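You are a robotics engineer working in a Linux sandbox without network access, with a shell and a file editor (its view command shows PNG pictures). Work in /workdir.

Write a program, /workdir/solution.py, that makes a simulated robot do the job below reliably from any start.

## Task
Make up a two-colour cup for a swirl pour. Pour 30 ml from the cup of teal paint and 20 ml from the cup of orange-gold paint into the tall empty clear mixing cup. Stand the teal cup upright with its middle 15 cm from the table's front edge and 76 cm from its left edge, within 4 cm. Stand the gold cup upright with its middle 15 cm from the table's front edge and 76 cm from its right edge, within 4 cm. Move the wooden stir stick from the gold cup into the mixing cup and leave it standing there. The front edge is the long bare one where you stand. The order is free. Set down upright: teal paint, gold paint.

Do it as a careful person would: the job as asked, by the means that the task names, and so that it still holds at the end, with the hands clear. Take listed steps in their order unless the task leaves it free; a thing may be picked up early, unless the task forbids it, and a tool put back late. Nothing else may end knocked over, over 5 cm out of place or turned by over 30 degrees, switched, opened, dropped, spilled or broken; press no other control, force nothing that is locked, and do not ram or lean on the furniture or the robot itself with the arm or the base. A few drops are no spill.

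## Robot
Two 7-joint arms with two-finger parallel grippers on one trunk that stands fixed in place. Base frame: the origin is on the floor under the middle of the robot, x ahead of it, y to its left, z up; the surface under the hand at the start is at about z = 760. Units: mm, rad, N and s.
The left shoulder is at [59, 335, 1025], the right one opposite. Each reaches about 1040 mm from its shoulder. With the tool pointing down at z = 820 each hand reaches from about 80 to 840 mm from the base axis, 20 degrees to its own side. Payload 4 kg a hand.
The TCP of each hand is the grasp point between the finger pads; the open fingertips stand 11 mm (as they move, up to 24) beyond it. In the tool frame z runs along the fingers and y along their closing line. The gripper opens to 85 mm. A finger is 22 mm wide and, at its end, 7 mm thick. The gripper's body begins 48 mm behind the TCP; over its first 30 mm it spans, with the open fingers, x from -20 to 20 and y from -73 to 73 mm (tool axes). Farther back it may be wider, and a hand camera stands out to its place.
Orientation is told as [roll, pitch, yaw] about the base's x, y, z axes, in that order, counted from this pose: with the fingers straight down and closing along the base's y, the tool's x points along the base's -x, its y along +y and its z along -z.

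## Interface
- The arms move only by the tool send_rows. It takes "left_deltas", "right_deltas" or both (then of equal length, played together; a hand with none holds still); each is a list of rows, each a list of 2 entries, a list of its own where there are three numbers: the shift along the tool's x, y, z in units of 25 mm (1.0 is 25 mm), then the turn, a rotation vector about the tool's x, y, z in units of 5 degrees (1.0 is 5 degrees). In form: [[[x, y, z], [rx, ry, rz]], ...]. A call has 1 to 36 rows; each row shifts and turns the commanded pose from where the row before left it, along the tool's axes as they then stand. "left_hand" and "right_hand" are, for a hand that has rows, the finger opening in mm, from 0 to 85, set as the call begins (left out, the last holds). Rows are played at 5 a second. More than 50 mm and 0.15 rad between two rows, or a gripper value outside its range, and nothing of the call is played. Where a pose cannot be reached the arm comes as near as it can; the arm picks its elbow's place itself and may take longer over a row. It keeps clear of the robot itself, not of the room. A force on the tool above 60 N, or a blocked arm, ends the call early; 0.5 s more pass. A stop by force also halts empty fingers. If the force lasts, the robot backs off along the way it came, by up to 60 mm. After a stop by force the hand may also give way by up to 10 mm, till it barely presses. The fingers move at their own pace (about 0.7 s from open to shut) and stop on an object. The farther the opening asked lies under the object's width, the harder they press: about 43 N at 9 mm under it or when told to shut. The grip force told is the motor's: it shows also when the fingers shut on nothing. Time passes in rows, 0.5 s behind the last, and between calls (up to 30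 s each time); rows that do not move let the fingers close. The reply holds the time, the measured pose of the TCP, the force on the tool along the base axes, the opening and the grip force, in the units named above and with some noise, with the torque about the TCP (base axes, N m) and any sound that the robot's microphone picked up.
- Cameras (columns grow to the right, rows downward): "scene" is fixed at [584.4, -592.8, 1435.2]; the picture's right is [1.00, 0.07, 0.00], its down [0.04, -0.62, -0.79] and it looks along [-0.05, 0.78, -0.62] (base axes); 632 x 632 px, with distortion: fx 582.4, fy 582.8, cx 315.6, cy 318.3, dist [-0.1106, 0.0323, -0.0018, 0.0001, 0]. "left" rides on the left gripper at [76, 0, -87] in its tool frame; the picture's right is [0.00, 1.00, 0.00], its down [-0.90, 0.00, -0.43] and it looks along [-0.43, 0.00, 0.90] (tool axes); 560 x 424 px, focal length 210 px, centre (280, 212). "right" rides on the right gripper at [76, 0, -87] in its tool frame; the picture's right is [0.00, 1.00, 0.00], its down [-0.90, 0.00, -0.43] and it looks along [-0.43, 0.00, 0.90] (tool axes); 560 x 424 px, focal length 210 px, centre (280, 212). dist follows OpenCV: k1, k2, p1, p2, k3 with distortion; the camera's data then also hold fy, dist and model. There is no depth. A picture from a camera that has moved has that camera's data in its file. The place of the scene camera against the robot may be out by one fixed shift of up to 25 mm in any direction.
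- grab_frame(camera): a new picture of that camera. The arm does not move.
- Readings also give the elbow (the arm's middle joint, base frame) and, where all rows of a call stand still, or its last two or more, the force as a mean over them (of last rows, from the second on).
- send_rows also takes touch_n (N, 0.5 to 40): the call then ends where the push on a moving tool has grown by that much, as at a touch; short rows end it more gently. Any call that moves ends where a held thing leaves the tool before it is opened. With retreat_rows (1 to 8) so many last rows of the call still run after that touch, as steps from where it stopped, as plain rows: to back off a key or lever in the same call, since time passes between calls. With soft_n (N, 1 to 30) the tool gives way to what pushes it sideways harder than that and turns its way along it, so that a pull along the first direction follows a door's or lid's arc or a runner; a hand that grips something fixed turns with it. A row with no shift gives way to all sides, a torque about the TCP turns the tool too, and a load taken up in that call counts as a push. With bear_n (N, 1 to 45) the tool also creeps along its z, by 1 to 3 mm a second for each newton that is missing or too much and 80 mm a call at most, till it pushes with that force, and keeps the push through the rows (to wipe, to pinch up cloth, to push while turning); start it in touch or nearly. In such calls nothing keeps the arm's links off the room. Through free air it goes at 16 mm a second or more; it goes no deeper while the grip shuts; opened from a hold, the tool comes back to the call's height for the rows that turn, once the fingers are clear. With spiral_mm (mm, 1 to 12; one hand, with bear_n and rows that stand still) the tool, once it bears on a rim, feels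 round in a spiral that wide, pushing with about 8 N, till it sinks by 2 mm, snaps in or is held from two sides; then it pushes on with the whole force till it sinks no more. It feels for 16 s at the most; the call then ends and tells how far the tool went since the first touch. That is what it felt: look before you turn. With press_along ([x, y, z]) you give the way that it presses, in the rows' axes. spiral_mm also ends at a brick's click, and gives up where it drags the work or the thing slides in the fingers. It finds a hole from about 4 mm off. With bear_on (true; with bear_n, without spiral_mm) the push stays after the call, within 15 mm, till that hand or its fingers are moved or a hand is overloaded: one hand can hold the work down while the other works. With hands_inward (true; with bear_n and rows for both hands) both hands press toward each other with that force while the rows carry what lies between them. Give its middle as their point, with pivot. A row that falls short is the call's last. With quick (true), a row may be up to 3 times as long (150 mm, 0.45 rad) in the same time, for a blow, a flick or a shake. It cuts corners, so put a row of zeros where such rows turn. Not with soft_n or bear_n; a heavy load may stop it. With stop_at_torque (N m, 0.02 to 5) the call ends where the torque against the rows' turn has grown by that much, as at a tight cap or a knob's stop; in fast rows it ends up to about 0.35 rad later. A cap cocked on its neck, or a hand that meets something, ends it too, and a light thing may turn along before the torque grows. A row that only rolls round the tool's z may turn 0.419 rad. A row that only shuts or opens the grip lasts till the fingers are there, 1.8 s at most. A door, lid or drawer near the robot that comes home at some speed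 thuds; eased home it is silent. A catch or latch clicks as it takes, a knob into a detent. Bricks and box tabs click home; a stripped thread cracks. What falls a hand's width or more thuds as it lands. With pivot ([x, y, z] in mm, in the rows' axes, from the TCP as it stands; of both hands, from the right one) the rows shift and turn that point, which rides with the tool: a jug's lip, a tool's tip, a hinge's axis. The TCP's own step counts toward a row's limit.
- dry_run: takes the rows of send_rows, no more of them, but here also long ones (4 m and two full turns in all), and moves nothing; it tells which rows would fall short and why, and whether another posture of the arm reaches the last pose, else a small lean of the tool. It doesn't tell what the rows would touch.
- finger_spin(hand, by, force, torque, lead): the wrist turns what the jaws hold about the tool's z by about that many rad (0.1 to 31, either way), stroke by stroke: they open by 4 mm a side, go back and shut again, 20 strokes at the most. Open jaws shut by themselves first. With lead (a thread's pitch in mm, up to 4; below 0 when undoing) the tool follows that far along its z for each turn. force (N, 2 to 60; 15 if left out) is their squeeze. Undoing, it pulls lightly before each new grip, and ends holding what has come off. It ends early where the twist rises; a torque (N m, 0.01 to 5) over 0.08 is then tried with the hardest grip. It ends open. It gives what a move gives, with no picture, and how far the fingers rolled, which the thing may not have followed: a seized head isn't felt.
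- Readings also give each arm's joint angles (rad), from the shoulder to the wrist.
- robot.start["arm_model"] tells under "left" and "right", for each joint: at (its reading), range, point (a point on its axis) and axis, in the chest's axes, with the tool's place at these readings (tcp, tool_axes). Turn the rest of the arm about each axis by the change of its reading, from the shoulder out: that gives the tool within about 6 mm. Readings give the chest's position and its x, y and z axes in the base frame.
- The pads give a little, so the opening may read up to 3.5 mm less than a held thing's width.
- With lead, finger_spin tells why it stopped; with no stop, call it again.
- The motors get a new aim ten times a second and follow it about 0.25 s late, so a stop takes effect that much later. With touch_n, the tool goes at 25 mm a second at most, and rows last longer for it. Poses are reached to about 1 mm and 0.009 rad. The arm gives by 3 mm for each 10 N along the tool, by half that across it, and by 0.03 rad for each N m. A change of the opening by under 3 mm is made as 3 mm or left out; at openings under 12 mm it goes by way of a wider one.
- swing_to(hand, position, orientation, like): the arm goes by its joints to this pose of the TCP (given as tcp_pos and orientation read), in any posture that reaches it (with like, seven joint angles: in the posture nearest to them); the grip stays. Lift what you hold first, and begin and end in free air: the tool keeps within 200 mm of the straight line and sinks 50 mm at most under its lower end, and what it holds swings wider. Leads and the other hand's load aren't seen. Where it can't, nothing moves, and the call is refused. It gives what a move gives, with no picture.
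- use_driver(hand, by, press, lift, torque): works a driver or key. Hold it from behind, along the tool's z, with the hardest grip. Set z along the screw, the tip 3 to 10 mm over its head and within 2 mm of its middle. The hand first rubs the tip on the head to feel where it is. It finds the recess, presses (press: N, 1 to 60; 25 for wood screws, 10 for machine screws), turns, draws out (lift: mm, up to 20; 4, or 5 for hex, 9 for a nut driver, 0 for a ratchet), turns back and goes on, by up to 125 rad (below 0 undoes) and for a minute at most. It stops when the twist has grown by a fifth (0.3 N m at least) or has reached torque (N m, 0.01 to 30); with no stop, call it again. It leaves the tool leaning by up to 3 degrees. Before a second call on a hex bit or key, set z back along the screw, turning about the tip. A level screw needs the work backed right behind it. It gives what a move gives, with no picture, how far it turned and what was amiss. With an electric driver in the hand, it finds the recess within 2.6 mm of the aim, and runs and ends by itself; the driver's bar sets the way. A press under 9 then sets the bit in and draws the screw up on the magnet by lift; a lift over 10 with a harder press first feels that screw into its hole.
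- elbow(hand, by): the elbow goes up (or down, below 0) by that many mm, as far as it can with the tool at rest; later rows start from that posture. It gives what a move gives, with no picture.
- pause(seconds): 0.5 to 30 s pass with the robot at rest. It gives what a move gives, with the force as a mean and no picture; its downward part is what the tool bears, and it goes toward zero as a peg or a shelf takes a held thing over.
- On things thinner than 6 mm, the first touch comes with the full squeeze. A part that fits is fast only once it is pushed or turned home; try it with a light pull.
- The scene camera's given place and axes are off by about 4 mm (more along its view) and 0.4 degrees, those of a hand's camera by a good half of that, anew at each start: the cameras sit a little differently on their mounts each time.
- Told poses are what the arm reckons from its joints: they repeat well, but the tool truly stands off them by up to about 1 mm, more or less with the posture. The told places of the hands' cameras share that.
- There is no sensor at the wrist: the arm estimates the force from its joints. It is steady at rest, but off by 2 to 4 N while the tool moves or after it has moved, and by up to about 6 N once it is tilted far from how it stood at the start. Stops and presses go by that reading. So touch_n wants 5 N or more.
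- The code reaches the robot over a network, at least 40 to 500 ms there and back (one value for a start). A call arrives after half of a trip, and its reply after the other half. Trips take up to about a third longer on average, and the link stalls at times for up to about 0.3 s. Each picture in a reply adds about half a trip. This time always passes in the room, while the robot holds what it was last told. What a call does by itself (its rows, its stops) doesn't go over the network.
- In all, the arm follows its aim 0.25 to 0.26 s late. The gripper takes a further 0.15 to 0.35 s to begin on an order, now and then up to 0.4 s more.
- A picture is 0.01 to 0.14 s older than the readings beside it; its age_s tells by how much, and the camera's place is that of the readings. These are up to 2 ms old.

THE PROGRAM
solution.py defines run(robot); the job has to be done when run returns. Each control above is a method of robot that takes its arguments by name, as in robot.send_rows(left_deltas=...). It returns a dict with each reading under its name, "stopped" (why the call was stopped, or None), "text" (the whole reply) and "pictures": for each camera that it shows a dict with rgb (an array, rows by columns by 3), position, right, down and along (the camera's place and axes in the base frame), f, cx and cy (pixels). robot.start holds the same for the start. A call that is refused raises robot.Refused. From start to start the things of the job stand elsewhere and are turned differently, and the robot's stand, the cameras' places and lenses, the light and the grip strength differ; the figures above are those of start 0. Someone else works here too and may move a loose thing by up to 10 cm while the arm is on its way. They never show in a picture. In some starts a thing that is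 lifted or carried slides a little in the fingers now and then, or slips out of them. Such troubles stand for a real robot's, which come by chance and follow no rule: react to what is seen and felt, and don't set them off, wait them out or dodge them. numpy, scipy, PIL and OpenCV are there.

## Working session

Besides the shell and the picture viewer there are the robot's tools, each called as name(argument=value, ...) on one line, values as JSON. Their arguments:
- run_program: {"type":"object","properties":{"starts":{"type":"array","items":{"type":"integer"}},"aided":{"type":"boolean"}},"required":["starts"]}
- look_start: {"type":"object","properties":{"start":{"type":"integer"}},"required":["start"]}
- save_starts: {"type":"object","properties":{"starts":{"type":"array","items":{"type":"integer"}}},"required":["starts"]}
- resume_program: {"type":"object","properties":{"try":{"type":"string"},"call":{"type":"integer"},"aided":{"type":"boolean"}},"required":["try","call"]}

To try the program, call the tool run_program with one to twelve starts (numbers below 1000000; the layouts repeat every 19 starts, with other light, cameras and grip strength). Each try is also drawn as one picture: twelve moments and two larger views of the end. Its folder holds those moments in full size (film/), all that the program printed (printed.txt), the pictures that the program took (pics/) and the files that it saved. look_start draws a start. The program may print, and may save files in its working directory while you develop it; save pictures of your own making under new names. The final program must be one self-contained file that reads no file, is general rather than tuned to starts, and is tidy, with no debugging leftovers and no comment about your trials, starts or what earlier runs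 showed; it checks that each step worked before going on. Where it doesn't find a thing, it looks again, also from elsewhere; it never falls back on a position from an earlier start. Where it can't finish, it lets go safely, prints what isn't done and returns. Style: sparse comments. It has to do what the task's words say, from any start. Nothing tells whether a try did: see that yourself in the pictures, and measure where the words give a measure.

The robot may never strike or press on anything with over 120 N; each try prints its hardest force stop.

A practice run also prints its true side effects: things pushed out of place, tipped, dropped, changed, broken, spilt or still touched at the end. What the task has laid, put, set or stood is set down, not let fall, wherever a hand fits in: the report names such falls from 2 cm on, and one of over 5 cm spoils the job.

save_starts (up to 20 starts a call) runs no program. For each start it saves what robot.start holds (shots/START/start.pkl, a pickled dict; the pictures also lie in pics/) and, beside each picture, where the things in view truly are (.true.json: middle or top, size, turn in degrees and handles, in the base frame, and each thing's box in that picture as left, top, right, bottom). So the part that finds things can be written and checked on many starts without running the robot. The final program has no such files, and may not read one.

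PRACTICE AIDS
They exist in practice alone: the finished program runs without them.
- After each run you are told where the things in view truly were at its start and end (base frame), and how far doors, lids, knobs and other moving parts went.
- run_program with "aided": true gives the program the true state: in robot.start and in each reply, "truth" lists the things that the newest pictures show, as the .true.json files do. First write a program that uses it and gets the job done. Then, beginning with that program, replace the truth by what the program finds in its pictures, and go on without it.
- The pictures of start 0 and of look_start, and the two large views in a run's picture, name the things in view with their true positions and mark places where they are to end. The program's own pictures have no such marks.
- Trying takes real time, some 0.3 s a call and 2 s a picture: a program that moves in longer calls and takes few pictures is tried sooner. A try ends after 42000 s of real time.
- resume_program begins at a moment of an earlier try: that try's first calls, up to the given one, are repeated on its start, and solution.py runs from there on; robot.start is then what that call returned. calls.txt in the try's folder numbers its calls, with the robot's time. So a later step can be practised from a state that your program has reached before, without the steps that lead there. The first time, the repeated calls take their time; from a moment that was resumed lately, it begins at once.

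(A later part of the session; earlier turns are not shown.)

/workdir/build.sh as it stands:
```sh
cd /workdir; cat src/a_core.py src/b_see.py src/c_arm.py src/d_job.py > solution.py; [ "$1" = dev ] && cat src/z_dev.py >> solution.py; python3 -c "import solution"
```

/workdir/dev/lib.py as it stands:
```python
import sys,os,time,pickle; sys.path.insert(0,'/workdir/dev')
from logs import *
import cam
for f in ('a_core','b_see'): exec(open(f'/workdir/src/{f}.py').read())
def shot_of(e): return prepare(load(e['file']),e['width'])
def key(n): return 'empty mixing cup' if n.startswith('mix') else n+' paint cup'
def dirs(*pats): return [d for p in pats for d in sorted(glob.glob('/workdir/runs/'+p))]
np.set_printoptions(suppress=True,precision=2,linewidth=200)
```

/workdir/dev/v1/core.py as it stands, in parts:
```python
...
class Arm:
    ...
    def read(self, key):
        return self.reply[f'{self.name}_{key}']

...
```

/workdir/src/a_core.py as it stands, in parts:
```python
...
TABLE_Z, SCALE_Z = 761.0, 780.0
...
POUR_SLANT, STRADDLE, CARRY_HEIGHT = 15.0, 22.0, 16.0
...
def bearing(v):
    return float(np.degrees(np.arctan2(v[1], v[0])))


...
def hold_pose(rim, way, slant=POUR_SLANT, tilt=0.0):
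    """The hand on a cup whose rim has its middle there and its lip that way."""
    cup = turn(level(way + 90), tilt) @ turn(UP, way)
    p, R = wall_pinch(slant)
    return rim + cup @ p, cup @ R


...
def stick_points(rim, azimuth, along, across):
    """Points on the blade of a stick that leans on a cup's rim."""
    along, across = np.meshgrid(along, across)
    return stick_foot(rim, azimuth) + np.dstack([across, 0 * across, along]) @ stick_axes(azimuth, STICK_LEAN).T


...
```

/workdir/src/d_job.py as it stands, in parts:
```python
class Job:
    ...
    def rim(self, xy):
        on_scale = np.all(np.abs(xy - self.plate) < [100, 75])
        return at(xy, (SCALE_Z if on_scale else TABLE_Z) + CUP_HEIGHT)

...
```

```bash
cd /workdir; cat src/d_job.py
```

```text
class Job:
    def __init__(self, robot):
        self.left, self.right = Arm(robot, 'left'), Arm(robot, 'right')
        self.front = self.goals = None      # the middle of the table's front edge; where the paint cups belong
        self.display = self.plate = None    # the display's middle and heading; the spot to weigh on
        self.cups, self.others = {}, []     # places by name; places and outlines of the bystanders
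        self.sticks = {}                    # by cup, the azimuth that its stick leans to
        self.held = None                    # arm, name, way and slant of the cup in hand
        self.stick_grip = None              # azimuth, side and slant of the stick in the left hand
        self.poured = dict.fromkeys(MILLILITRES, 0.0)
        self.placed = set()

    # Where things are

    def rim(self, xy):
        on_scale = np.all(np.abs(xy - self.plate) < [100, 75])
        return at(xy, (SCALE_Z if on_scale else TABLE_Z) + CUP_HEIGHT)

    def obstacles(self, without=None):
        return self.others + [(xy, STICK_CUP if name in self.sticks else BARE_CUP)
                              for name, xy in self.cups.items() if name != without]

    def measure_table(self):
        corners = []
        for arm in (self.left, self.right):
            for x, y in ((470, 700), (380, 620), (560, 780), (560, 600), (380, 800)):
                arm.swing([x, y * arm.side, 1040], aim(75 * arm.side, 60))
                if (corner := find_corner(arm.look(), arm.side)) is not None:
                    corners.append(corner)
                    break
            else:
                raise Trouble(f"the table's {arm.name} corner was not found")
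        left, right = corners
        leftward, ahead = (level(bearing(left - right) - a)[:2] for a in (0, 90))
        self.front = (left + right) / 2
        self.goals = {'teal': left - leftward * FROM_SIDE + ahead * FROM_FRONT,
                      'gold': right + leftward * FROM_SIDE + ahead * FROM_FRONT}
        self.park(self.left)

    def find_scale(self):
        for x, y in itertools.product((170, 260), (-480, -380, -600, -150, 100)):
            self.right.go((at(self.front + [x, y], 1020), aim(0, 62)), width=0)
            shot = self.right.look()
            if (rough := find_display(shot, shot['position'], 200, range(-30, 31, 6))) and self.fix_scale(shot, *rough):
                return
        raise Trouble('the scale was not found')

    def fix_scale(self, shot, near, heading):
        if found := find_display(shot, near, 14, heading + np.arange(-4, 5)):
            self.display = found
            self.plate = found[0] + level(found[1])[:2] * 90
        return bool(found)

    def sweep(self, centre):
        """Three pictures of a place from different sides, or from as near as the right hand gets."""
        shots = []
        for offset, heading in (([-150, -140], 15), ([-190, -40], 0), ([-150, 60], 0)):
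            xy = np.clip(centre + offset, [230, -720], [720, self.front[1] + 190])
            with contextlib.suppress(Trouble):
                self.right.go((at(xy, 1020), aim(heading, 62)), width=0)
            shots.append(self.right.look())
        return shots

    def survey(self):
        centre, shots = self.front + [380, 0], []
        for offset in ([50, 20], [-50, 0], [110, -60], [-160, 0]):
            shots += self.sweep(centre + offset)
            jugs = find_rims(shots, centre, TABLE_Z + JUG_HEIGHT, 420, 0.5, JUG_R)
            self.cups, self.others = {}, [(xy, JUG) for _, xy in jugs]
            for score, xy in find_rims(shots, centre, TABLE_Z + CUP_HEIGHT, 420, 0.44):
                if any(apart(xy, other) < 65 for other, _ in self.obstacles()):
                    continue
                kind = content(shots, self.rim(xy))
                name = 'mixing' if kind == 'nothing' else kind
                if name == 'other' or name in self.cups or score < 0.5:
                    self.others.append((xy, STICK_CUP))
                else:
                    self.cups[name] = xy
            leans = {name: find_stick(shots, self.rim(xy)) for name, xy in self.cups.items() if name != 'mixing'}
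            self.sticks = {name: azimuth for name, azimuth in leans.items() if azimuth is not None}
            if len(self.cups) == 3 and len(self.sticks) == 2:
                break
        self.park(self.right)
        if missing := {'teal', 'gold', 'mixing'} - set(self.cups):
            raise Trouble(f"the {' and the '.join(sorted(missing))} cup was not found")

    def search(self, name):
        """Finds a cup again, near where it last was."""
        last, shots = self.cups[name], []
        for offset in ([0, 0], [60, 70], [-30, -90]):
            shots += self.sweep(last + offset)
            found = []
            for z in (TABLE_Z + CUP_HEIGHT, SCALE_Z + CUP_HEIGHT):
                for score, xy in find_rims(shots, last, z, 150, 0.46):
                    if self.rim(xy)[2] == z and all(apart(xy, other) > 60 for other, _ in self.obstacles(name)):
                        kind = content(shots, self.rim(xy))
                        if name in (kind, 'mixing'):
                            found.append((score + (apart(xy, last) < 12) - (kind == 'other') / 4, xy))
            if found:
                self.cups[name] = max(found, key=lambda f: f[0])[1]
                if (azimuth := find_stick(shots, self.rim(self.cups[name]))) is not None:
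                    self.sticks[name] = azimuth
                return
        raise Trouble(f'the {name} cup was not found again')

    def confirm(self, shot, name, within, least=0.45):
        """Where the picture shows a cup's rim, if that is near enough to where it should be."""
        xy = self.cups[name]
        rims = find_rims([shot], xy, self.rim(xy)[2], 45, least, spacing=4)
        for score, found in rims:
            if apart(found, xy) <= within and score > 0.85 * rims[0][0]:
                return found
        raise Trouble(f'the {name} cup is not where it was')

    # Moving the cups

    def park(self, arm):
        p, R = arm.goal
        arm.go((at(p, max(p[2], 940)), R), (at([520, self.front[1] + 420 * arm.side], 985), aim(-10 * arm.side, 70)))

    def carry_poses(self, name, end, way, end_way, slant):
        points = route(self.cups[name], end, self.obstacles(name))
        floors = np.interp(apart(points, self.plate), [170, 215], [SCALE_Z, TABLE_Z])
        ways = np.linspace(way, end_way, len(points))
        return [hold_pose(at(xy, z + CUP_HEIGHT + CARRY_HEIGHT), w, slant) for xy, z, w in zip(points, floors, ways)]

    def plan_pinch(self, arm, name, end):
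        """The first grip with room to go in by the cup's wall and to carry it on."""
        xy, around = self.cups[name], self.obstacles(name)
        grips, stick = [(way, POUR_SLANT) for way in (-65, -50, -80, -35, -100, -20, -120, 0)], []
        if name in self.sticks:
            away = bearing(xy - arm.shoulder[:2])
            grips = [(away + np.sign(slant) * way, slant) for slant in np.array([-15, -28, 15, 28]) * arm.side
                     for way in sorted(range(-80, 25, 4), key=lambda way: abs(way + 28))]
            points = stick_points(self.rim(xy), self.sticks[name], range(40, 151, 10), (-6, 0, 6))
            stick = [(p[:2], ([TABLE_Z, p[2]], [2, 2])) for p in points.reshape(-1, 3)]
        for gap, (way, slant) in itertools.product((6.5, 4, 2, 0.5), grips):
            hold = hold_pose(self.rim(xy), way, slant)
            down = between([*way_out(hold, way)[::-1], hold], 8, 8)
            if not arm.spans(down) or clearance(down, hand_spheres(STRADDLE), around + stick) < gap:
                continue
            for end_way in way - np.sign(slant) * np.array([0, 35, 70]):
                carry = self.carry_poses(name, end, way, end_way, slant)
                if (arm.spans(carry + way_out(carry[-1], end_way))
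                        and clearance(carry, hand_spheres(5, slant), around) >= gap
                        and arm.reaches([down[0], hold] + carry)):
                    return way, slant, end_way
        raise Trouble(f'there is no room to take the {name} cup')

    def holds_cup(self):
        """Whether a cup's wall is between the pads, and not just its rolled rim."""
        return self.held is not None and 4.3 < self.held[0].width() < 11

    def take_cup(self, arm, name, end):
        way, slant, end_way = self.plan_pinch(arm, name, end)
        arm.go(way_out(hold_pose(self.rim(self.cups[name]), way, slant), way)[-1], width=STRADDLE)
        self.cups[name] = self.confirm(arm.look(), name, 12)
        hold = hold_pose(self.rim(self.cups[name]), way, slant)
        low, high, view = way_out(hold, way)
        arm.settle()
        with arm.or_back_to(high, view):
            arm.go(high, low, step=18)
            self.confirm(arm.look(), name, 7, least=0.35)
            arm.go(hold, step=5, touch_n=8.0)
        arm.grip(0)
        self.held = arm, name, way, slant
        if not self.holds_cup():
            raise Trouble(f'the fingers missed the wall of the {name} cup')
        return end_way

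    def carry(self, end, end_way):
        arm, name, way, slant = self.held
        poses = self.carry_poses(name, end, way, end_way, slant)
        try:
            arm.go(poses[0], step=4)
            if self.holds_cup():
                arm.go(*poses[1:])
        except Trouble:
            self.retrace(poses)
            raise
        if not self.holds_cup():
            self.note_slip()
            raise Trouble(f'the {name} cup slipped')
        self.cups[name], self.held = end, (arm, name, end_way, slant)
        if name in self.sticks:
            self.sticks[name] += end_way - way

    def retrace(self, poses):
        """Brings the cup back to the first of these poses, if any of it is still in the fingers."""
        arm = self.held[0]
        if arm.width() < 2:
            return self.note_slip()
        nearest = np.argmin([apart(arm.pose()[0], p) for p, _ in poses])
        arm.go(*poses[nearest::-1], step=22, angle=5)

    def note_slip(self):
        arm, name, _, slant = self.held
        (p, R), (grip, axes) = arm.pose(), wall_pinch(slant)
        self.cups[name] = (p - R @ axes.T @ grip)[:2]

    def let_go(self):
        arm, name, way, slant = self.held
        # A cup that has slipped down to its rim already rests on its foot, and pressing would tip it.
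        if self.holds_cup():
            arm.settle()
            arm.lower(hold_pose(self.rim(self.cups[name]), way, slant))
        arm.grip(STRADDLE)
        self.held = None
        arm.go(*way_out(arm.goal, way), step=14)

    def move_cup(self, arm, name, end, end_way=None):
        planned = end_way if self.held else self.take_cup(arm, name, end)
        self.carry(end, planned if end_way is None else end_way)
        self.let_go()
        self.cups[name] = self.confirm(arm.look(), name, 35)

    def place(self, name):
        """Stands a paint cup where it belongs."""
        arm = self.left if name == 'teal' and name in self.sticks else self.right
        for _ in range(3):
            if apart(self.cups[name], self.goals[name]) < 18:
                return self.park(arm)
            self.move_cup(arm, name, self.goals[name])
        raise Trouble(f'the {name} cup does not stay in its place')

    # The sticks

    def workable(self, poses, width, without=None):
        path = between([self.left.goal, *poses], 20, 8)
        return (self.left.spans(path[2:] + poses) and self.left.reaches(poses)
                and clearance(path[1:] + poses, hand_spheres(width), self.obstacles(without)) >= 5)

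    def view_stick(self, name):
        """Looks into a cup from above, and tells whether a stick stands in it."""
        self.sticks.pop(name, None)
        for offset, heading in (([-70, 20], -10), ([-40, 90], -50)):
            self.left.go((at(self.cups[name] + offset, 980), aim(heading, 70)), width=26)
            shot = self.left.look()
            self.cups[name] = self.confirm(shot, name, 14)
            if (azimuth := find_stick([shot], self.rim(self.cups[name]))) is not None:
                self.sticks[name] = azimuth
                return True
        return False

    def holds_stick(self):
        return self.stick_grip is not None and self.left.width() > 0.7

    def draw_stick(self, name):
        """Takes the stick out of a cup, if one is in it, and holds it aside."""
        if self.stick_grip:
            return
        if not self.view_stick(name):
            print(f'No stick is in the {name} cup.')
            return self.park(self.left)
        arm, rim, azimuth = self.left, self.rim(self.cups[name]), self.sticks[name]
        for side, slant in itertools.product((1, -1), (0, 20, -20, 40, -40)):
            pinch = stick_pose(stick_foot(rim, azimuth), azimuth, STICK_LEAN, side, slant)
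            out = stick_pose(rim + UP * 20, azimuth, 20, side, slant)
            if self.workable([backed(pinch, 50), pinch, out], 26, name):
                break
        else:
            raise Trouble(f'there is no room to take the stick from the {name} cup')
        arm.go(backed(pinch, 50), step=25)
        self.confirm(arm.look(), name, 12)
        arm.settle()
        with arm.or_back_to(backed(pinch, 50)):
            arm.go(pinch, step=5, touch_n=8.0)
            arm.grip(0)
            if not 0.7 < arm.width() < 4:
                arm.grip(26)
                raise Trouble(f'the fingers missed the stick in the {name} cup')
        del self.sticks[name]
        self.stick_grip = azimuth, side, slant
        arm.go(shifted(pinch, UP * 8), step=4)
        arm.go(out, step=15)
        if not self.holds_stick():
            raise Trouble(f'the stick slipped back into the {name} cup')
        self.hold_stick_aside()

    def hold_stick_aside(self):
        azimuth, side, slant = self.stick_grip
        foot = at(self.front + [230, 370], TABLE_Z + CUP_HEIGHT + 20)
        for azimuth in (azimuth, 90, 45, 135, 0, 180, -45):
            aside = stick_pose(foot, azimuth, 20, side, slant)
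            up = at(self.left.goal[0], max(self.left.goal[0][2], aside[0][2])), self.left.goal[1]
            if self.workable([up, aside], 2):
                return self.left.go(up, aside, step=30)
        raise Trouble('there is no room to hold the stick aside')

    def stand_stick(self, name):
        if self.stick_grip:
            self.insert_stick(name)
        if not self.view_stick(name):
            raise Trouble(f'no stick is seen standing in the {name} cup')
        self.park(self.left)

    def insert_stick(self, name):
        arm, (first, side, slant) = self.left, self.stick_grip

        def poses(azimuth):
            foot = self.rim(self.cups[name]) - level(azimuth) * 11
            return [stick_pose(foot + UP * height, azimuth, 24, side, slant) for height in (20, -64, -83)]

        turns = first + np.array([0, 30, -30, 60, -60, 90, -90])
        azimuth = next((a for a in turns if self.workable(poses(a), 2, name)), None)
        if azimuth is None:
            raise Trouble(f'there is no room to stand the stick in the {name} cup')
        arm.go(poses(azimuth)[0], step=30)
        self.cups[name] = self.confirm(arm.look(), name, 14, least=0.4)
        arm.settle()
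        if not self.holds_stick():
            raise Trouble('the stick slipped out')
        arm.go(*poses(azimuth)[:2], step=15)
        arm.lower(poses(azimuth)[2])
        arm.grip(30)
        self.stick_grip = None
        arm.go(backed(arm.goal, 55), step=12)

    def lay_stick_down(self):
        """The last resort for a stick that no cup will take."""
        _, side, slant = self.stick_grip
        foot = at(self.front + [150, 330], TABLE_Z)
        self.left.go(stick_pose(foot + UP * 110, 90, 20, side, slant), stick_pose(foot + UP * 15, 90, 65, side, slant), step=20)
        self.left.lower(shifted(self.left.goal, -UP * 18))
        self.left.grip(30)
        self.stick_grip = None
        self.left.go(backed(self.left.goal, 55), step=12)

    # Dosing

    def weigh(self, name):
        arm = self.right
        if self.held or apart(self.cups[name], self.plate) > 35:
            self.move_cup(arm, name, self.plate, -65)
        for heading, z in ((-25, 900), (-25, 850), (-55, 900), (0, 880)):
            arm.go((at(self.display[0] - level(heading)[:2] * 57, 935), aim(heading, 65)), width=60)
            arm.go((at(arm.goal[0], z), arm.goal[1]))
            readings = [read_display(shot, *self.display) for shot in (arm.look() for _ in range(3))
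                        if self.fix_scale(shot, *self.display)]
            readings = [grams for grams in readings if grams]
            if len(readings) > 1 and np.ptp(readings) <= 1:
                arm.go((at(arm.goal[0], 940), arm.goal[1]))
                return float(np.mean(readings))
        self.find_scale()
        raise Trouble('the scale could not be read')

    def plan_pour(self):
        """Where to wait beside the mixing cup, the lip's way, and the poses from there up over it."""
        arm, name, way_now, _ = self.held
        rim = self.rim(self.cups['mixing'])
        for way, side in itertools.product((-100, -115, -85, -130), (-120, -150, -90, 180, 150, 120)):
            station = (rim + level(side) * 120)[:2]
            carry = self.carry_poses(name, station, way_now, way, POUR_SLANT)
            rise = [carry[-1], hold_pose(at(station, rim[2] + 101), way, tilt=20), pour_pose(rim, way, 35)]
            tip = [pour_pose(rim, way, tilt) for tilt in (50, 60, 70, 86)]
            path = carry + between(rise + tip, 15, 5)
            if (arm.spans(path) and clearance(path, hand_spheres(5, POUR_SLANT), self.obstacles(name)) >= 6
                    and arm.reaches(carry[::3] + rise + tip)):
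                return station, way, rise
        raise Trouble('there is no room to pour')

    def pour(self, name, tilt):
        arm = self.right
        self.take_cup(arm, name, self.cups[name])
        station, way, rise = self.plan_pour()
        self.carry(station, way)
        self.cups['mixing'] = self.confirm(arm.look(), 'mixing', 14, least=0.38)

        def tipped(*tilts):
            return [pour_pose(self.rim(self.cups['mixing']), way, t) for t in tilts]

        try:
            arm.go(*rise[1:], step=22, angle=5)
            shot = arm.look()
            self.confirm(shot, 'mixing', 12, least=0.3)
            tilt -= gained_tilt(shot)
            arm.settle()
            if not self.holds_cup():
                raise Trouble(f'the {name} cup slipped')
            arm.go(*tipped(35, 50), step=15, angle=5)
            arm.play(tipped(*np.linspace(50, tilt, 11)[1:], *[tilt] * 18, *np.linspace(tilt, 45, 9)[1:]))
            arm.go(*tipped(35, 35, 35), step=22, angle=5)
        finally:
            self.retrace(between(rise[:1] + rise + tipped(50), 22, 5))

    def dose(self, name):
        full = grams = self.retry(self.weigh, name)
        remaining, steeper = full - MILLILITRES[name] * DENSITY, 0.0
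        for _ in range(6):
            # The thick paint runs by some 3 g or not at all.
            if grams - remaining < 2.5:
                break
            try:
                self.pour(name, pour_tilt(grams, remaining) + steeper)
                tipped = True
            except Trouble as trouble:
                self.recover(name, trouble)
                tipped = False
            before, grams = grams, self.retry(self.weigh, name)
            self.poured[name] = (full - grams) / DENSITY
            if tipped and before - grams < 1:
                steeper += 0.8
        print(f'Poured {self.poured[name]:.1f} ml of {name} paint ({full:.0f} g before, {grams:.0f} g after).')

    # The whole job

    def free_hands(self):
        if self.held:
            self.let_go()
        if self.holds_stick():
            self.hold_stick_aside()
        else:
            self.stick_grip = None
        for arm in [self.right] if self.stick_grip else [self.left, self.right]:
            self.park(arm)
            arm.swing(*arm.goal)

    def recover(self, name, trouble):
        print(f'Looking again: {trouble}.')
        self.free_hands()
        for cup in dict.fromkeys((name, 'mixing')):
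            self.search(cup)
        self.park(self.right)

    def retry(self, step, name):
        for _ in range(3):
            try:
                return step(name)
            except Trouble as trouble:
                self.recover(name, trouble)
        return step(name)

    def add_colour(self, name, stick_into):
        try:
            self.retry(self.place, name)
            self.retry(self.draw_stick, name)
            self.dose(name)
            self.retry(self.place, name)
            if self.stick_grip:
                self.retry(self.stand_stick, stick_into)
        except Trouble as trouble:
            print(f'Giving up on the {name} cup: {trouble}.')
            self.free_hands()
            for cup in (stick_into, name):
                with contextlib.suppress(Trouble):
                    if self.holds_stick():
                        self.stand_stick(cup)
            if self.holds_stick():
                self.lay_stick_down()
            self.free_hands()

    def check_place(self, name):
        self.place(name)
        self.view_stick(name)
        self.park(self.left)
        self.placed.add(name)

    def check_places(self):
        for name in MILLILITRES:
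            try:
                self.retry(self.check_place, name)
            except Trouble as trouble:
                print(f'Giving up on the place of the {name} cup: {trouble}.')
                self.free_hands()

    def undone(self):
        items = [f'pouring {ml:.0f} ml of {name} paint ({self.poured[name]:.0f} ml are in)'
                 for name, ml in MILLILITRES.items() if abs(self.poured[name] - ml) > 0.15 * ml]
        items += [f'standing the {name} cup in its place' for name in MILLILITRES if name not in self.placed]
        return items + ['standing the stick in the mixing cup'] * ('mixing' not in self.sticks)


def run(robot):
    job = Job(robot)
    try:
        job.measure_table()
        job.find_scale()
        job.survey()
        job.add_colour('teal', stick_into='teal')
        job.add_colour('gold', stick_into='mixing')
        job.check_places()
    except Trouble as trouble:
        print(f'Stopping: {trouble}.')
        with contextlib.suppress(Trouble):
            if job.front is not None:
                job.free_hands()
    undone = job.undone()
    print(f"Not done: {'; '.join(undone)}." if undone else 'The job is done.')
```

```bash
cd /workdir; cat dev/t_plan2.py; cat dev/t_plan.py | head -60; cat src/z_dev.py; sh build.sh; python3 dev/t_plan2.py | head -80
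```

```text
exec(open('/workdir/dev/t_plan.py').read().split("if __name__")[0])
import time
def info(j,arm,name,way,slant):
    xy=j.cups[name]; around=j.obstacles(name)
    points = stick_points(j.rim(xy), j.sticks[name], range(40, 151, 10), (-6, 0, 6))
    stick = [(p[:2], ([TABLE_Z, p[2]], [2, 2])) for p in points.reshape(-1, 3)]
    hold=hold_pose(j.rim(xy),way,slant); down=between([*way_out(hold,way)[::-1],hold],8,8)
    return round(max(apart(backed(p,310)[0],arm.shoulder) for p in down)),round(clearance(down,hand_spheres(STRADDLE),around),1),round(clearance(down,hand_spheres(STRADDLE),stick),1)
rng=np.random.default_rng(0)
for front in (240,290,340,360):
  for mid in (-50,0,50,70):
    for name in ('teal','gold'):
        out=[];t=time.time()
        for k in range(5):
            j=make(front,mid,(front+rng.uniform(310,362),mid+rng.uniform(-20,20)),name); arm=j.left if name=='teal' else j.right
            if k:
                j.cups={n:v+rng.normal(0,2,2) for n,v in j.cups.items()}; j.others=[(v+rng.normal(0,2,2),o) for v,o in j.others]; j.sticks={n:a+rng.normal(0,4) for n,a in j.sticks.items()}
            try:
                way,slant,ew=j.plan_pinch(arm,name,j.goals[name]); w=round((way-bearing(j.cups[name]-arm.shoulder[:2]))*np.sign(slant))
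                s,c,st=info(j,arm,name,way,slant); out.append(f'{slant}/{w}/{round(ew-way)} {s} {c:.0f} {st:.0f}')
            except Trouble as e: out.append('NONE')
        print(front,mid,name,' | '.join(out),f'{(time.time()-t)/5:.1f}s')
import sys
for f in ('a_core','b_see','c_arm','d_job'): exec(open(f'/workdir/src/{f}.py').read())
np.set_printoptions(suppress=True,precision=1,linewidth=200)
class R:
    class Refused(Exception): pass
    start={n+k:v for n in('left','right') for k,v in (('_orientation',[0,0,0]),('_tcp_pos',[500,0,1000]))}
def make(front,mid,mix,stage='gold'):
    j=Job(R); j.front=np.array([front,mid],float); F=j.front
    j.goals={'teal':F+[150,150],'gold':F+[150,-150]}; j.plate=F+[345,-500]
    j.cups={'teal':F+[481,154],'gold':F+[494,-130],'mixing':np.array(mix,float)}
    j.others=[(F+o,STICK_CUP) for o in ([479,255],[486,56],[486,-39])]+[(F+[507,-265],JUG)]
    j.sticks={'teal':86.,'gold':97.}
    if stage=='gold': j.cups['teal']=j.goals['teal']
    for a in (j.left,j.right): a.reaches=lambda p:True
    return j
if __name__=='__main__':
    j=make(340,50,(702,52)); arm=j.right; name='gold'; xy=j.cups[name]; around=j.obstacles(name)
    points = stick_points(j.rim(xy), j.sticks[name], range(40, 151, 10), (-6, 0, 6))
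    stick = [(p[:2], ([TABLE_Z, p[2]], [2, 2])) for p in points.reshape(-1, 3)]
    away=bearing(xy-arm.shoulder[:2]); print(away)
    for slant in (15,28,40,-15,-28):
        for w in (-80,-65,-50,-35,-20,-5,10,25,40,55):
            way=away+np.sign(slant)*w
            hold=hold_pose(j.rim(xy),way,slant); down=between([*way_out(hold,way)[::-1],hold],8,8)
            d=[apart(backed(p,310)[0],arm.shoulder) for p in down]
            carry=j.carry_poses(name,j.goals[name],way,way,slant)
            print(slant,w,'stretch',round(max(d)),round(d[-1]),'clear',round(clearance(down,hand_spheres(STRADDLE),around),1),round(clearance(down,hand_spheres(STRADDLE),stick),1),'carry',round(clearance(carry,hand_spheres(5,slant),around),1),round(max(apart(backed(p,310)[0],arm.shoulder) for p in carry)))


# ---- development hooks
import sys as _sys, json as _json
_LOG, _T, _J = [], {}, []
def _look(self):
    r = self.robot.grab_frame(camera=self.name)
    _T.update({x['name']: x for x in r.get('truth') or []})
    f = _sys._getframe(1)
    while f.f_code.co_name.startswith('<'): f = f.f_back
    _LOG.append(dict(cam=self.name, tag=f.f_code.co_name, line=f.f_lineno, name=f.f_locals.get('name'), clock=self.reply['clock'], position=list(map(float, r['pictures'][self.name]['position'])),
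        seen=[x['name'] for x in r.get('truth') or []], truth={k: t for k, t in _T.items() if 'cup' in k or 'stick' in k or 'jug' in k or 'table' in k},
        cups={k: v.tolist() for k, v in _J[0].cups.items()}, sticks=dict(_J[0].sticks), width=self.width(), pose=[x.tolist() for x in self.pose()], joints=list(self.reply[self.name + '_joint angles'])))
    _json.dump(_LOG, open('log.json', 'w'))
    return prepare(r['pictures'][self.name], self.width())
Arm.look = _look
_init, _confirm = Job.__init__, Job.confirm
def _new_init(self, robot):
    _J.append(self); _init(self, robot); _T.update({x['name']: x for x in robot.start.get('truth') or []})
def _new_confirm(self, shot, name, within, least=0.45):
    _LOG[-1].update(confirm=[name, within, least, float(self.rim(self.cups[name])[2])]); _json.dump(_LOG, open('log.json', 'w'))
    return _confirm(self, shot, name, within, least)
Job.__init__, Job.confirm = _new_init, _new_confirm
240 -50 teal -15/-28/0 623 8 12 | -15/-28/0 622 8 12 | -15/-28/0 622 8 13 | -15/-28/0 620 9 13 | -15/-28/0 621 9 12 0.0s
240 -50 gold 15/-8/0 645 19 7 | 15/0/0 661 14 8 | 15/-4/0 653 15 8 | 15/-8/0 646 18 6 | 15/-8/0 647 18 7 0.0s
240 0 teal -15/-28/0 609 8 13 | -15/-28/0 609 7 12 | -15/-20/0 622 7 11 | -15/-28/0 608 5 14 | -15/-28/0 611 13 14 0.1s
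240 0 gold 15/-12/0 650 19 7 | 15/-16/0 645 15 7 | 15/-12/0 654 17 7 | 15/-12/0 648 20 7 | 15/-8/0 658 16 7 0.0s
240 50 teal -15/-28/0 598 8 14 | -15/-16/0 613 7 11 | -15/-28/0 597 9 14 | -15/-28/0 599 9 12 | -15/-28/0 598 11 14 0.0s
240 50 gold 15/-16/0 659 20 7 | 15/-16/0 657 20 8 | 15/-12/0 665 14 7 | 15/-16/0 660 18 7 | 15/-12/0 667 16 7 0.0s
240 70 teal -15/-28/0 595 7 14 | -15/-28/0 594 7 15 | -15/-20/0 608 6 15 | -15/-28/0 594 7 14 | -15/-28/0 597 8 13 0.0s
240 70 gold 15/-16/0 666 18 7 | 15/-8/0 679 13 7 | 15/-20/0 656 22 7 | 15/-20/0 658 21 6 | 15/-16/0 665 19 7 0.0s
290 -50 teal -15/-28/0 668 8 12 | -15/-28/0 669 11 12 | -15/-28/0 666 7 12 | -15/-28/0 669 12 13 | -15/-28/0 668 12 13 0.0s
290 -50 gold 15/-8/0 691 19 7 | 15/-4/0 699 18 7 | 15/-4/0 700 17 6 | 15/-16/0 673 16 7 | 15/-8/0 692 18 7 0.0s
290 0 teal -15/-28/0 655 8 13 | -15/-28/0 653 8 12 | -15/-12/0 678 4 10 | -15/-28/0 655 7 14 | -15/-28/0 653 7 13 0.1s
290 0 gold 15/-12/0 696 19 6 | 15/-12/0 696 18 6 | 15/-12/0 696 17 6 | 15/-16/0 693 16 7 | 15/-12/0 698 16 7 0.0s
290 50 teal -15/-28/0 644 7 14 | -15/-24/0 651 7 13 | -15/-28/0 646 13 13 | -15/-28/0 644 10 14 | -15/-8/0 674 7 11 0.0s
290 50 gold 15/-12/0 710 17 8 | 15/-16/0 699 19 7 | 15/-16/0 706 13 8 | 15/-16/0 703 15 6 | 15/-16/0 701 20 6 0.0s
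290 70 teal -15/-28/0 641 7 14 | -15/-28/0 640 10 13 | 15/12/0 711 12 7 | -15/-28/0 642 9 15 | -15/-16/0 658 7 12 0.1s
290 70 gold 15/-16/0 710 19 7 | 15/-12/0 719 17 7 | 15/-16/0 709 19 7 | 15/-24/0 700 15 7 | 15/-20/0 704 16 7 0.0s
340 -50 teal -15/-28/0 713 8 13 | -15/-28/0 715 9 13 | -15/-24/0 719 7 12 | -15/-28/0 712 7 12 | -15/-28/0 716 12 13 0.0s
340 -50 gold 28/-16/0 714 7 5 | 28/-16/0 713 10 4 | -28/-64/0 641 7 22 | 28/-20/0 708 10 4 | -28/-64/0 644 6 21 0.3s
340 0 teal -15/-28/0 701 8 13 | -15/-28/0 701 8 14 | -15/-28/0 702 10 15 | -15/-28/0 702 15 15 | -15/-28/0 701 14 14 0.0s
340 0 gold 28/-20/0 714 7 5 | 28/-20/0 715 6 2 | -15/-56/0 715 5 20 | -28/-64/0 655 7 23 | -15/-44/0 710 4 19 0.3s
340 50 teal -15/-28/0 691 7 14 | -15/-28/0 690 8 14 | -15/-28/0 692 8 14 | -15/-28/0 690 7 15 | -15/-8/0 721 4 10 0.1s
340 50 gold 28/-24/0 716 8 4 | -28/-60/0 669 5 22 | 28/-28/0 704 10 4 | 28/-24/0 715 7 5 | -28/-52/0 668 4 21 0.2s
340 70 teal -15/-28/0 688 7 14 | -15/-16/0 706 7 12 | -15/-16/0 707 4 12 | -15/-28/0 685 7 14 | -15/-12/0 711 7 12 0.1s
340 70 gold 28/-24/0 723 6 5 | -28/-48/0 677 7 22 | -28/-56/0 672 8 22 | -28/-56/0 673 8 22 | -28/-60/0 675 7 22 0.1s
360 -50 teal -15/-44/0 724 7 16 | -15/-40/0 723 8 15 | NONE | NONE | -15/-36/0 724 11 13 0.2s
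360 -50 gold -15/-56/0 721 4 20 | -28/-64/0 661 7 22 | -15/-52/0 721 7 20 | -15/-60/0 723 4 21 | -15/-52/0 720 7 20 0.2s
360 0 teal -15/-28/0 719 8 13 | -15/-28/0 719 10 14 | -15/-28/0 715 4 13 | -15/-56/0 714 4 19 | -15/-52/0 709 7 17 0.1s
360 0 gold -28/-60/0 673 6 22 | 28/-28/0 714 8 2 | -28/-64/0 677 4 22 | -28/-60/0 674 4 22 | -28/-60/0 673 7 22 0.2s
360 50 teal -15/-28/0 710 7 14 | -15/-28/0 708 5 14 | -15/-28/0 708 8 13 | -15/-28/0 712 9 15 | -15/-28/0 708 5 14 0.1s
360 50 gold -28/-56/0 687 5 22 | -28/-56/0 685 7 22 | -28/-56/0 691 6 22 | -28/-60/0 686 4 22 | -28/-56/0 686 8 21 0.1s
360 70 teal -15/-28/0 707 7 14 | -15/-16/0 723 2 14 | -15/-28/0 707 8 13 | -15/-24/0 713 4 14 | -15/-28/0 707 13 14 0.1s
360 70 gold -28/-56/0 693 6 22 | -28/-56/0 690 2 22 | -28/-52/0 695 4 20 | 28/-32/0 721 8 3 | -28/-56/0 691 4 22 0.2s
```

```bash
cd /workdir; python3 - <<'E'
p='src/d_job.py'; s=open(p).read()
old=s[s.index("        grips, stick = [(way, POUR_SLANT)"):s.index("            hold = hold_pose(self.rim(xy), way, slant)\n            down")]
new='''        gaps, stick = (6.5, 4, 2, 0.5), []
        grips = itertools.product(gaps, [POUR_SLANT], (-65, -50, -80, -35, -100, -20, -120, 0))
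        if name in self.sticks:
            away, ways = bearing(xy - arm.shoulder[:2]), sorted(range(-80, 25, 4), key=lambda way: abs(way + 28))
            grips = [(gap, slant * side, away + way * side)
                     for side, gap, slant, way in itertools.product((-arm.side, arm.side), gaps, (15, 28), ways)]
            points = stick_points(self.rim(xy), self.sticks[name], range(40, 151, 10), (-6, 0, 6))
            stick = [(p[:2], ([TABLE_Z, p[2]], [2, 2])) for p in points.reshape(-1, 3)]
        for gap, slant, way in grips:
'''
s=s.replace(old,new); open(p,'w').write(s)
E
sh build.sh; python3 dev/t_plan2.py; grep -h "bare table front" runs/025_start40*/printed.txt | head -3; ls runs | tail -30
```

```text
240 -50 teal -15/-28/0 623 8 12 | -15/-28/0 622 8 12 | -15/-28/0 622 8 13 | -15/-28/0 620 9 13 | -15/-28/0 621 9 12 0.0s
240 -50 gold 15/-8/0 645 19 7 | 15/0/0 661 14 8 | 15/-4/0 653 15 8 | 15/-8/0 646 18 6 | 15/-8/0 647 18 7 0.0s
240 0 teal -15/-28/0 609 8 13 | -15/-28/0 609 7 12 | -15/-20/0 622 7 11 | -15/-28/0 608 5 14 | -15/-28/0 611 13 14 0.0s
240 0 gold 15/-12/0 650 19 7 | 15/-16/0 645 15 7 | 15/-12/0 654 17 7 | 15/-12/0 648 20 7 | 15/-8/0 658 16 7 0.0s
240 50 teal -15/-28/0 598 8 14 | -15/-16/0 613 7 11 | -15/-28/0 597 9 14 | -15/-28/0 599 9 12 | -15/-28/0 598 11 14 0.0s
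240 50 gold 15/-16/0 659 20 7 | 15/-16/0 657 20 8 | 15/-12/0 665 14 7 | 15/-16/0 660 18 7 | 15/-12/0 667 16 7 0.0s
240 70 teal -15/-28/0 595 7 14 | -15/-28/0 594 7 15 | -15/-20/0 608 6 15 | -15/-28/0 594 7 14 | -15/-28/0 597 8 13 0.0s
240 70 gold 15/-16/0 666 18 7 | 15/-8/0 679 13 7 | 15/-20/0 656 22 7 | 15/-20/0 658 21 6 | 15/-16/0 665 19 7 0.0s
290 -50 teal -15/-28/0 668 8 12 | -15/-28/0 669 11 12 | -15/-28/0 666 7 12 | -15/-28/0 669 12 13 | -15/-28/0 668 12 13 0.0s
290 -50 gold 15/-8/0 691 19 7 | 15/-4/0 699 18 7 | 15/-4/0 700 17 6 | 15/-16/0 673 16 7 | 15/-8/0 692 18 7 0.0s
290 0 teal -15/-28/0 655 8 13 | -15/-28/0 653 8 12 | -15/-12/0 678 4 10 | -15/-28/0 655 7 14 | -15/-28/0 653 7 13 0.0s
290 0 gold 15/-12/0 696 19 6 | 15/-12/0 696 18 6 | 15/-12/0 696 17 6 | 15/-16/0 693 16 7 | 15/-12/0 698 16 7 0.0s
290 50 teal -15/-28/0 644 7 14 | -15/-24/0 651 7 13 | -15/-28/0 646 13 13 | -15/-28/0 644 10 14 | -15/-8/0 674 7 11 0.0s
290 50 gold 15/-12/0 710 17 8 | 15/-16/0 699 19 7 | 15/-16/0 706 13 8 | 15/-16/0 703 15 6 | 15/-16/0 701 20 6 0.0s
290 70 teal -15/-28/0 641 7 14 | -15/-28/0 640 10 13 | -15/-8/0 671 3 9 | -15/-28/0 642 9 15 | -15/-16/0 658 7 12 0.1s
290 70 gold 15/-16/0 710 19 7 | 15/-12/0 719 17 7 | 15/-16/0 709 19 7 | 15/-24/0 700 15 7 | 15/-20/0 704 16 7 0.0s
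340 -50 teal -15/-28/0 713 8 13 | -15/-28/0 715 9 13 | -15/-24/0 719 7 12 | -15/-28/0 712 7 12 | -15/-28/0 716 12 13 0.0s
340 -50 gold 28/-16/0 714 7 5 | 28/-16/0 713 10 4 | 15/-16/0 722 16 5 | 28/-20/0 708 10 4 | 28/-16/0 715 6 3 0.2s
340 0 teal -15/-28/0 701 8 13 | -15/-28/0 701 8 14 | -15/-28/0 702 10 15 | -15/-28/0 702 15 15 | -15/-28/0 701 14 14 0.0s
340 0 gold 28/-20/0 714 7 5 | 28/-20/0 715 6 2 | 28/-20/0 715 8 3 | 28/-24/0 704 11 5 | 15/-24/0 723 16 2 0.2s
340 50 teal -15/-28/0 691 7 14 | -15/-28/0 690 8 14 | -15/-28/0 692 8 14 | -15/-28/0 690 7 15 | -15/-8/0 721 4 10 0.0s
340 50 gold 28/-24/0 716 8 4 | 28/-24/0 717 12 3 | 28/-28/0 704 10 4 | 28/-24/0 715 7 5 | 28/-28/0 704 12 3 0.1s
340 70 teal -15/-28/0 688 7 14 | -15/-16/0 706 7 12 | -15/-16/0 707 4 12 | -15/-28/0 685 7 14 | -15/-12/0 711 7 12 0.0s
340 70 gold 28/-24/0 723 6 5 | 28/-28/0 710 10 4 | 28/-24/0 720 10 4 | 28/-24/0 721 8 5 | 28/-28/0 713 12 4 0.1s
360 -50 teal -15/-44/0 724 7 16 | -15/-40/0 723 8 15 | NONE | NONE | -15/-36/0 724 11 13 0.2s
360 -50 gold 28/-24/0 711 10 2 | 28/-24/0 710 11 2 | 28/-24/0 712 12 2 | 28/-24/0 710 9 2 | 28/-20/0 721 15 5 0.2s
360 0 teal -15/-28/0 719 8 13 | -15/-28/0 719 10 14 | -15/-28/0 715 4 13 | -15/-56/0 714 4 19 | -15/-52/0 709 7 17 0.0s
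360 0 gold 28/-28/0 711 10 2 | 28/-28/0 714 8 2 | -28/-64/0 677 4 22 | 28/-24/0 723 8 2 | 28/-24/0 722 13 2 0.1s
360 50 teal -15/-28/0 710 7 14 | -15/-28/0 708 5 14 | -15/-28/0 708 8 13 | -15/-28/0 712 9 15 | -15/-28/0 708 5 14 0.0s
360 50 gold 28/-32/0 715 10 2 | 28/-28/0 722 12 4 | 28/-32/0 719 10 1 | 28/-32/0 715 7 4 | 28/-28/0 724 14 2 0.1s
360 70 teal -15/-28/0 707 7 14 | -15/-16/0 723 2 14 | -15/-28/0 707 8 13 | -15/-24/0 713 4 14 | -15/-28/0 707 13 14 0.1s
360 70 gold 28/-32/0 721 10 2 | 28/-32/0 718 7 1 | -28/-52/0 695 4 20 | 28/-32/0 721 8 3 | 28/-32/0 719 8 2 0.1s
021_start8
022_start11
022_start3
022_start5
022_start7
022_start8
023_start7
024_start7
025_start4001
025_start4002
025_start4003
025_start4004
025_start4005
025_start4006
025_start4007
025_start4008
025_start4009
025_start4010
026_start25
026_start3
026_start33
026_start36
026_start4001
026_start4006
026_start4007
026_start4010
026_start55
026_start74
027_start25
028_start25
```

```bash
cd /workdir; for r in 027 028; do echo == $r; cat runs/${r}_start25/printed.txt | tail -20; ls runs/${r}_start25; done; sed -n 200,216p runs/026_start25/calls.txt | cut -c1-260; tail -30 runs/026_start25/printed.txt | cut -c1-250; ls dev; cat src/y_faults.py | head -70
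```

```text
== 027
right_wrist_torque: [-0.05, 0.01, 0.06]
right_width: 3.4
right_gripper_force: 18.8
right_joint angles: [1.058, 0.881, 0.099, 1.147, 0.211, 0.972, -0.648]
right_elbow: [225.1, -49.0, 1291.9]
right joints allow a turn about the tool's z of: [2.967, -4.189]
chest position: [0.1, 0.1, 1024.7]
chest axes: [[1.0, 0.0001, 0.0], [-0.0001, 1.0, 0.0], [0.0, 0.0, 1.0]]
Traceback (most recent call last):
  File "solution.py", line 903, in run
    show('start')
    ~~~~^^^^^^^^^
  File "solution.py", line 901, in show
    print(tag, r['clock'], r['right_tcp_pos'], r['right_orientation'], r['right_width'], r['right_contact_force'], t and (t[0]['centre'], t[0].get('tilt')))
               ~^^^^^^^^^
KeyError: 'clock'
calls.txt
film
film.png
pics
printed.txt
solution.py
== 028
start 321.6 [ 724. -458.  879.] 6.5 [1.5, -1.4, -2.8] [740.0, -487.0, 841.0] 1 [ -2.   0. -44.]
1 323.1 [ 696. -382.  878.] 6.5 [2.0, -1.2, 0.3] [712.0, -411.0, 841.0] 1 [ -2.   0. -43.]
4 324.4 [ 666. -305.  878.] 6.1 [2.0, -1.6, -0.5] [683.0, -333.0, 839.0] 2 [ -2.   2. -45.]
7 325.9 [ 636. -227.  859.] 6.1 [-0.1, -1.3, 0.6] [653.0, -256.0, 820.0] 2 [ -1.   2. -45.]
10 327.3 [ 606. -150.  859.] 6.1 [1.9, -1.8, -0.4] [623.0, -179.0, 821.0] 2 [ -1.   2. -44.]
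13 328.6 [575. -73. 859.] 6.1 [1.7, -1.2, 0.2] [593.0, -102.0, 820.0] 2 [ -1.   2. -45.]
16 330.0 [545.   3. 859.] 5.7 [0.2, -0.2, -1.2] [564.0, -25.0, 821.0] 4 [ -1.   3. -44.]
19 331.3 [516.  81. 859.] 5.7 [1.1, -3.3, 0.6] [535.0, 53.0, 821.0] 4 [ -1.   3. -44.]
22 332.6 [485. 158. 859.] 5.7 [1.6, -3.7, -0.5] [504.0, 130.0, 820.0] 4 [ -1.   4. -45.]
25 333.6 [476. 184. 859.] 5.7 [1.0, -1.1, -1.1] [494.0, 156.0, 821.0] 4 [ -1.   3. -44.]
open 335.1 [476. 184. 859.] 22.0 [1.1, -0.7, -0.8] [497.0, 159.0, 804.0] 0 [ -3.   7. -61.]
out 336.4 [473. 188. 899.] 22.0 [1.0, -2.1, -1.4] [497.0, 159.0, 804.0] 0 [   3.    8. -101.]
out 337.7 [471. 192. 935.] 22.0 [1.8, -2.6, -1.0] [497.0, 159.0, 804.0] 0 [   7.    8. -137.]
out 339.0 [446. 169. 955.] 22.0 [1.6, 0.2, -0.8] [497.0, 159.0, 804.0] 0 [  -4.   40. -157.]
calls.txt
film
film.png
pics
printed.txt
solution.py
200 311.3 s dry_run
201 313.5 s send_rows
202 313.5 s grab_frame
203 314.7 s pause
204 316.2 s send_rows
205 316.3 s grab_frame
206 318.9 s send_rows
207 320.2 s send_rows
208 321.6 s send_rows
209 327.4 s send_rows
210 328.4 s pause
211 330.0 s send_rows
212 331.4 s send_rows
213 333.9 s send_rows
214 334.0 s grab_frame
215 334.2 s dry_run
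216 335.1 s send_rows
GRIP teal -15 -28 0 6.5
POUR teal 79.0 69.35 66.0
POUR teal 66.0 72.18 55.0
POUR teal 55.0 75.15 45.0
POUR teal 45.0 78.59 33.0
Looking again: the teal cup is not where it was.
Giving up on the teal cup: the teal cup was not found again.
GRIP gold 28 -24 0 2
POUR gold 61.0 73.45 51.0
POUR gold 51.0 76.42 42.0
POUR gold 42.0 79.82 32.0
POUR gold 32.0 85.01 20.0
Looking again: the teal cup is not where it was.
Stopping: the teal cup was not found again.
The job is done.
a.png
b.png
base.py
cal.py
cam.py
core.py
disp.npy
e1.py
e10.py
e11.py
e2.py
e3.py
e4.py
e5.py
e6.py
e7.py
e8.py
e9.py
fake.py
fs.txt
geo.py
ik.py
job.py
lib.py
logs.py
lv.py
m0.png
m12.png
m18.png
m6.png
mkdigits.py
mont.py
old
opt1.py
opt2.py
opt3.py
pours.npy
sc2.py
scales.py
see_cups.py
see_more.py
see_scale.py
show.py
sol_018.py
sol_026.py
t_cal.py
t_conf.py
t_inhand.py
t_jug.py
t_more.py
t_plan.py
t_plan2.py
t_plan3.py
t_rad.py
t_read.py
t_rim.py
t_scale.py
t_slip.py
t_sur.py
t_sur2.py
t_turn.py
t_turn2.py
t_turn3.py
t_turn4.py
t_v.py
t_wood.py
truth_eyes.py
v.png
v1
v2.png


# ---- fault injection
_F = {}
def _once(method, when, action):
    orig = getattr(Job, method); done = []
    def f(self, *a, **k):
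        if not done and when(self, *a):
            done.append(1); print('FAULT', method); action(self, *a)
        return orig(self, *a, **k)
    setattr(Job, method, f)
def _shift(cup, by):
    def act(self, *a): self.cups[cup] = self.cups[cup] + by
    return act
def _drop_cup(self, end, end_way):
    arm = self.held[0]; go = arm.go; n = [0]
    def bad(*poses, **k):
        if len(poses) > 4:
            arm.go = go; h = len(poses) // 2
            go(*poses[:h], **k); arm.grip(22); go(shifted(arm.goal, UP * 22)); arm.grip(0); raise Trouble('injected drop')
        return go(*poses, **k)
    arm.go = bad
def _miss_stick(self, name):
    global find_stick
    orig = find_stick
    def bad(shots, rim):
        global find_stick
        find_stick = orig; return orig(shots, rim) + 55
    find_stick = bad
def _miss_cup(self, arm, name, end):
    orig = self.confirm; n = [0]
    def bad(shot, name, *a, **k):
        n[0] += 1
        if n[0] == 1: return orig(shot, name, *a, **k) + level(-65)[:2] * 12.5
        del self.confirm; return self.cups[name]
    self.confirm = bad
def _no_insert(self, *a):
    def bad(name): raise Trouble('injected no insert')
    self.insert_stick = bad
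def _spill(self, name):
    true = self.cups['mixing']; g0 = self.weigh(name); self.others.append((true, BARE_CUP)); self.cups['mixing'] = true + [-130, 0]
    self.confirm = lambda shot, n, *a, **k: self.cups[n] if n == 'mixing' else Job.confirm(self, shot, n, *a, **k)
    self.pour(name, 86); del self.confirm; self.cups['mixing'] = true; self.others.pop(); print('SPILL', g0, self.weigh(name))
def _scale_off(self, name):
    self.plate = self.plate + [10, 30]; self.display = self.display[0] + [10, 30], self.display[1]
_run = run
def run(robot):
    x = round([t for t in robot.start['truth'] if t['name'] == 'empty mixing cup'][0]['centre'][0])
    is_ = lambda n: (lambda self, *a: n in a)
    if x == 642:
        _once('place', is_('teal'), _shift('teal', [-70, 30])); _once('pour', is_('teal'), _shift('mixing', [-40, 60])); _once('stand_stick', is_('mixing'), _shift('mixing', [50, -60]))
    if x == 557:
        _once('draw_stick', is_('teal'), _shift('teal', [40, -70])); _once('pour', is_('gold'), _shift('gold', [20, 25])); _once('place', is_('gold'), _shift('gold', [-25, 15])); _once('pour', is_('teal'), _shift('mixing', [15, -25]))
    if x == 599:
        _once('draw_stick', is_('gold'), _miss_stick); _once('carry', lambda self, *a: self.held[1] == 'teal' and self.stick_grip, _drop_cup); _once('weigh', is_('gold'), _scale_off)
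    if x == 614:
        _once('take_cup', lambda self, *a: 'teal' in a and self.stick_grip, _miss_cup); _once('stand_stick', is_('mixing'), _no_insert)
    if x == 613:
        _once('place', lambda self, n: n == 'teal' and self.stick_grip, _spill)
        def off(self, name): self.goals['teal'] = self.goals['teal'] + [30, 50]; self.goals['gold'] = self.goals['gold'] + [-30, 40]
        _once('check_place', is_('teal'), off)
    _run(robot)
```

```bash
cd /workdir; tail -32 runs/028_start25/solution.py; cat dev/t_slip.py; head -30 runs/027_start25/printed.txt | cut -c1-200; cat runs/027_start25/calls.txt | tail -5
```

```text
        job.survey()
        job.add_colour('teal', stick_into='teal')
        job.add_colour('gold', stick_into='mixing')
        for name in MILLILITRES:
            job.retry(job.check_place, name)
    except Trouble as trouble:
        print(f'Stopping: {trouble}.')
        with contextlib.suppress(Trouble):
            if job.front is not None:
                job.free_hands()
    undone = job.undone()
    print(f"Not done: {'; '.join(undone)}." if undone else 'The job is done.')


def run(robot):
    job = Job(robot); arm = job.right
    job.plate = np.array([728., -501]); job.front = np.array([342., 2])
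    job.cups = {'teal': np.array([742., -489]), 'gold': np.array([834., -130]), 'mixing': np.array([702., 13])}
    job.sticks = {'gold': 97}
    job.others = [(np.array(o, float), STICK_CUP) for o in ([819, 255], [826, 56], [826, -39])] + [(np.array([847., -265]), JUG)]
    grip, axes = wall_pinch(15)
    def show(tag):
        t = [t for t in robot.grab_frame(camera='right')['truth'] if t['name'] == 'teal paint cup'][0]
        p, R = arm.pose()
        print(tag, arm.reply['clock'], p.round(), arm.width(), arm.reply['right_contact_force'], t['centre'], t.get('tilt'), (grip + axes @ R.T @ (t['centre'] - p)).round())
    show('start')
    poses = job.carry_poses('teal', np.array([492., 153]), -65, -65, 15)
    for i in range(1, len(poses), 3):
        arm.go(*poses[i:i + 3]); show(i)
    arm.grip(STRADDLE); show('open')
    for pose in way_out(arm.goal, -65):
        arm.go(pose, step=14); show('out')
exec(open('/workdir/dev/lib.py').read())
np.set_printoptions(suppress=True,precision=1)
for d in dirs(*sys.argv[1:]):
    out=[];cur=None
    for e in json.load(open(d+'/log.json')):
        t=e['tag'].split(' ',1)
        if e['cam']=='left' and t[-1] in('stick up','stick over'):
            n='teal' if t[0]=='teal' else 'gold'
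            if n+' stir stick' not in e['seen']: out.append('?'); continue
            st=e['truth'][n+' stir stick']; p,R=map(np.array,e['pose'])
            out.append(f"{(R.T@(np.array(st['centre'])-p)).round(0)}t{st['tilt']:.0f}w{e['width']}")
    print(d[-4:],*out)
clock: 327.4
left_tcp_pos: [548.7, 417.1, 1006.9]
left_orientation: [0.351, 0.0, -2.683]
left_contact_force: [0.5, -0.6, 1.0]
left_wrist_torque: [0.05, 0.16, -0.03]
left_width: 1.5
left_gripper_force: 16.3
left_joint angles: [-0.342, 0.447, 0.08, 1.471, -0.408, 1.237, 0.094]
left_elbow: [230.0, 395.7, 1404.0]
right_tcp_pos: [471.3, 183.2, 857.3]
right_orientation: [0.14, 0.26, -2.665]
right_contact_force: [1.4, -2.2, 0.7]
right_wrist_torque: [-0.05, 0.01, 0.06]
right_width: 3.4
right_gripper_force: 18.8
right_joint angles: [1.058, 0.881, 0.099, 1.147, 0.211, 0.972, -0.648]
right_elbow: [225.1, -49.0, 1291.9]
right joints allow a turn about the tool's z of: [2.967, -4.189]
chest position: [0.1, 0.1, 1024.7]
chest axes: [[1.0, 0.0001, 0.0], [-0.0001, 1.0, 0.0], [0.0, 0.0, 1.0]]
Traceback (most recent call last):
  File "solution.py", line 903, in run
    show('start')
    ~~~~^^^^^^^^^
  File "solution.py", line 901, in show
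    print(tag, r['clock'], r['right_tcp_pos'], r['right_orientation'], r['right_width'], r['right_contact_force'], t and (t[0]['centre'], t[0].get('tilt')))
207 320.2 s send_rows
208 321.6 s send_rows
209 327.4 s send_rows
210 327.4 s grab_frame
211 327.6 s grab_frame
```

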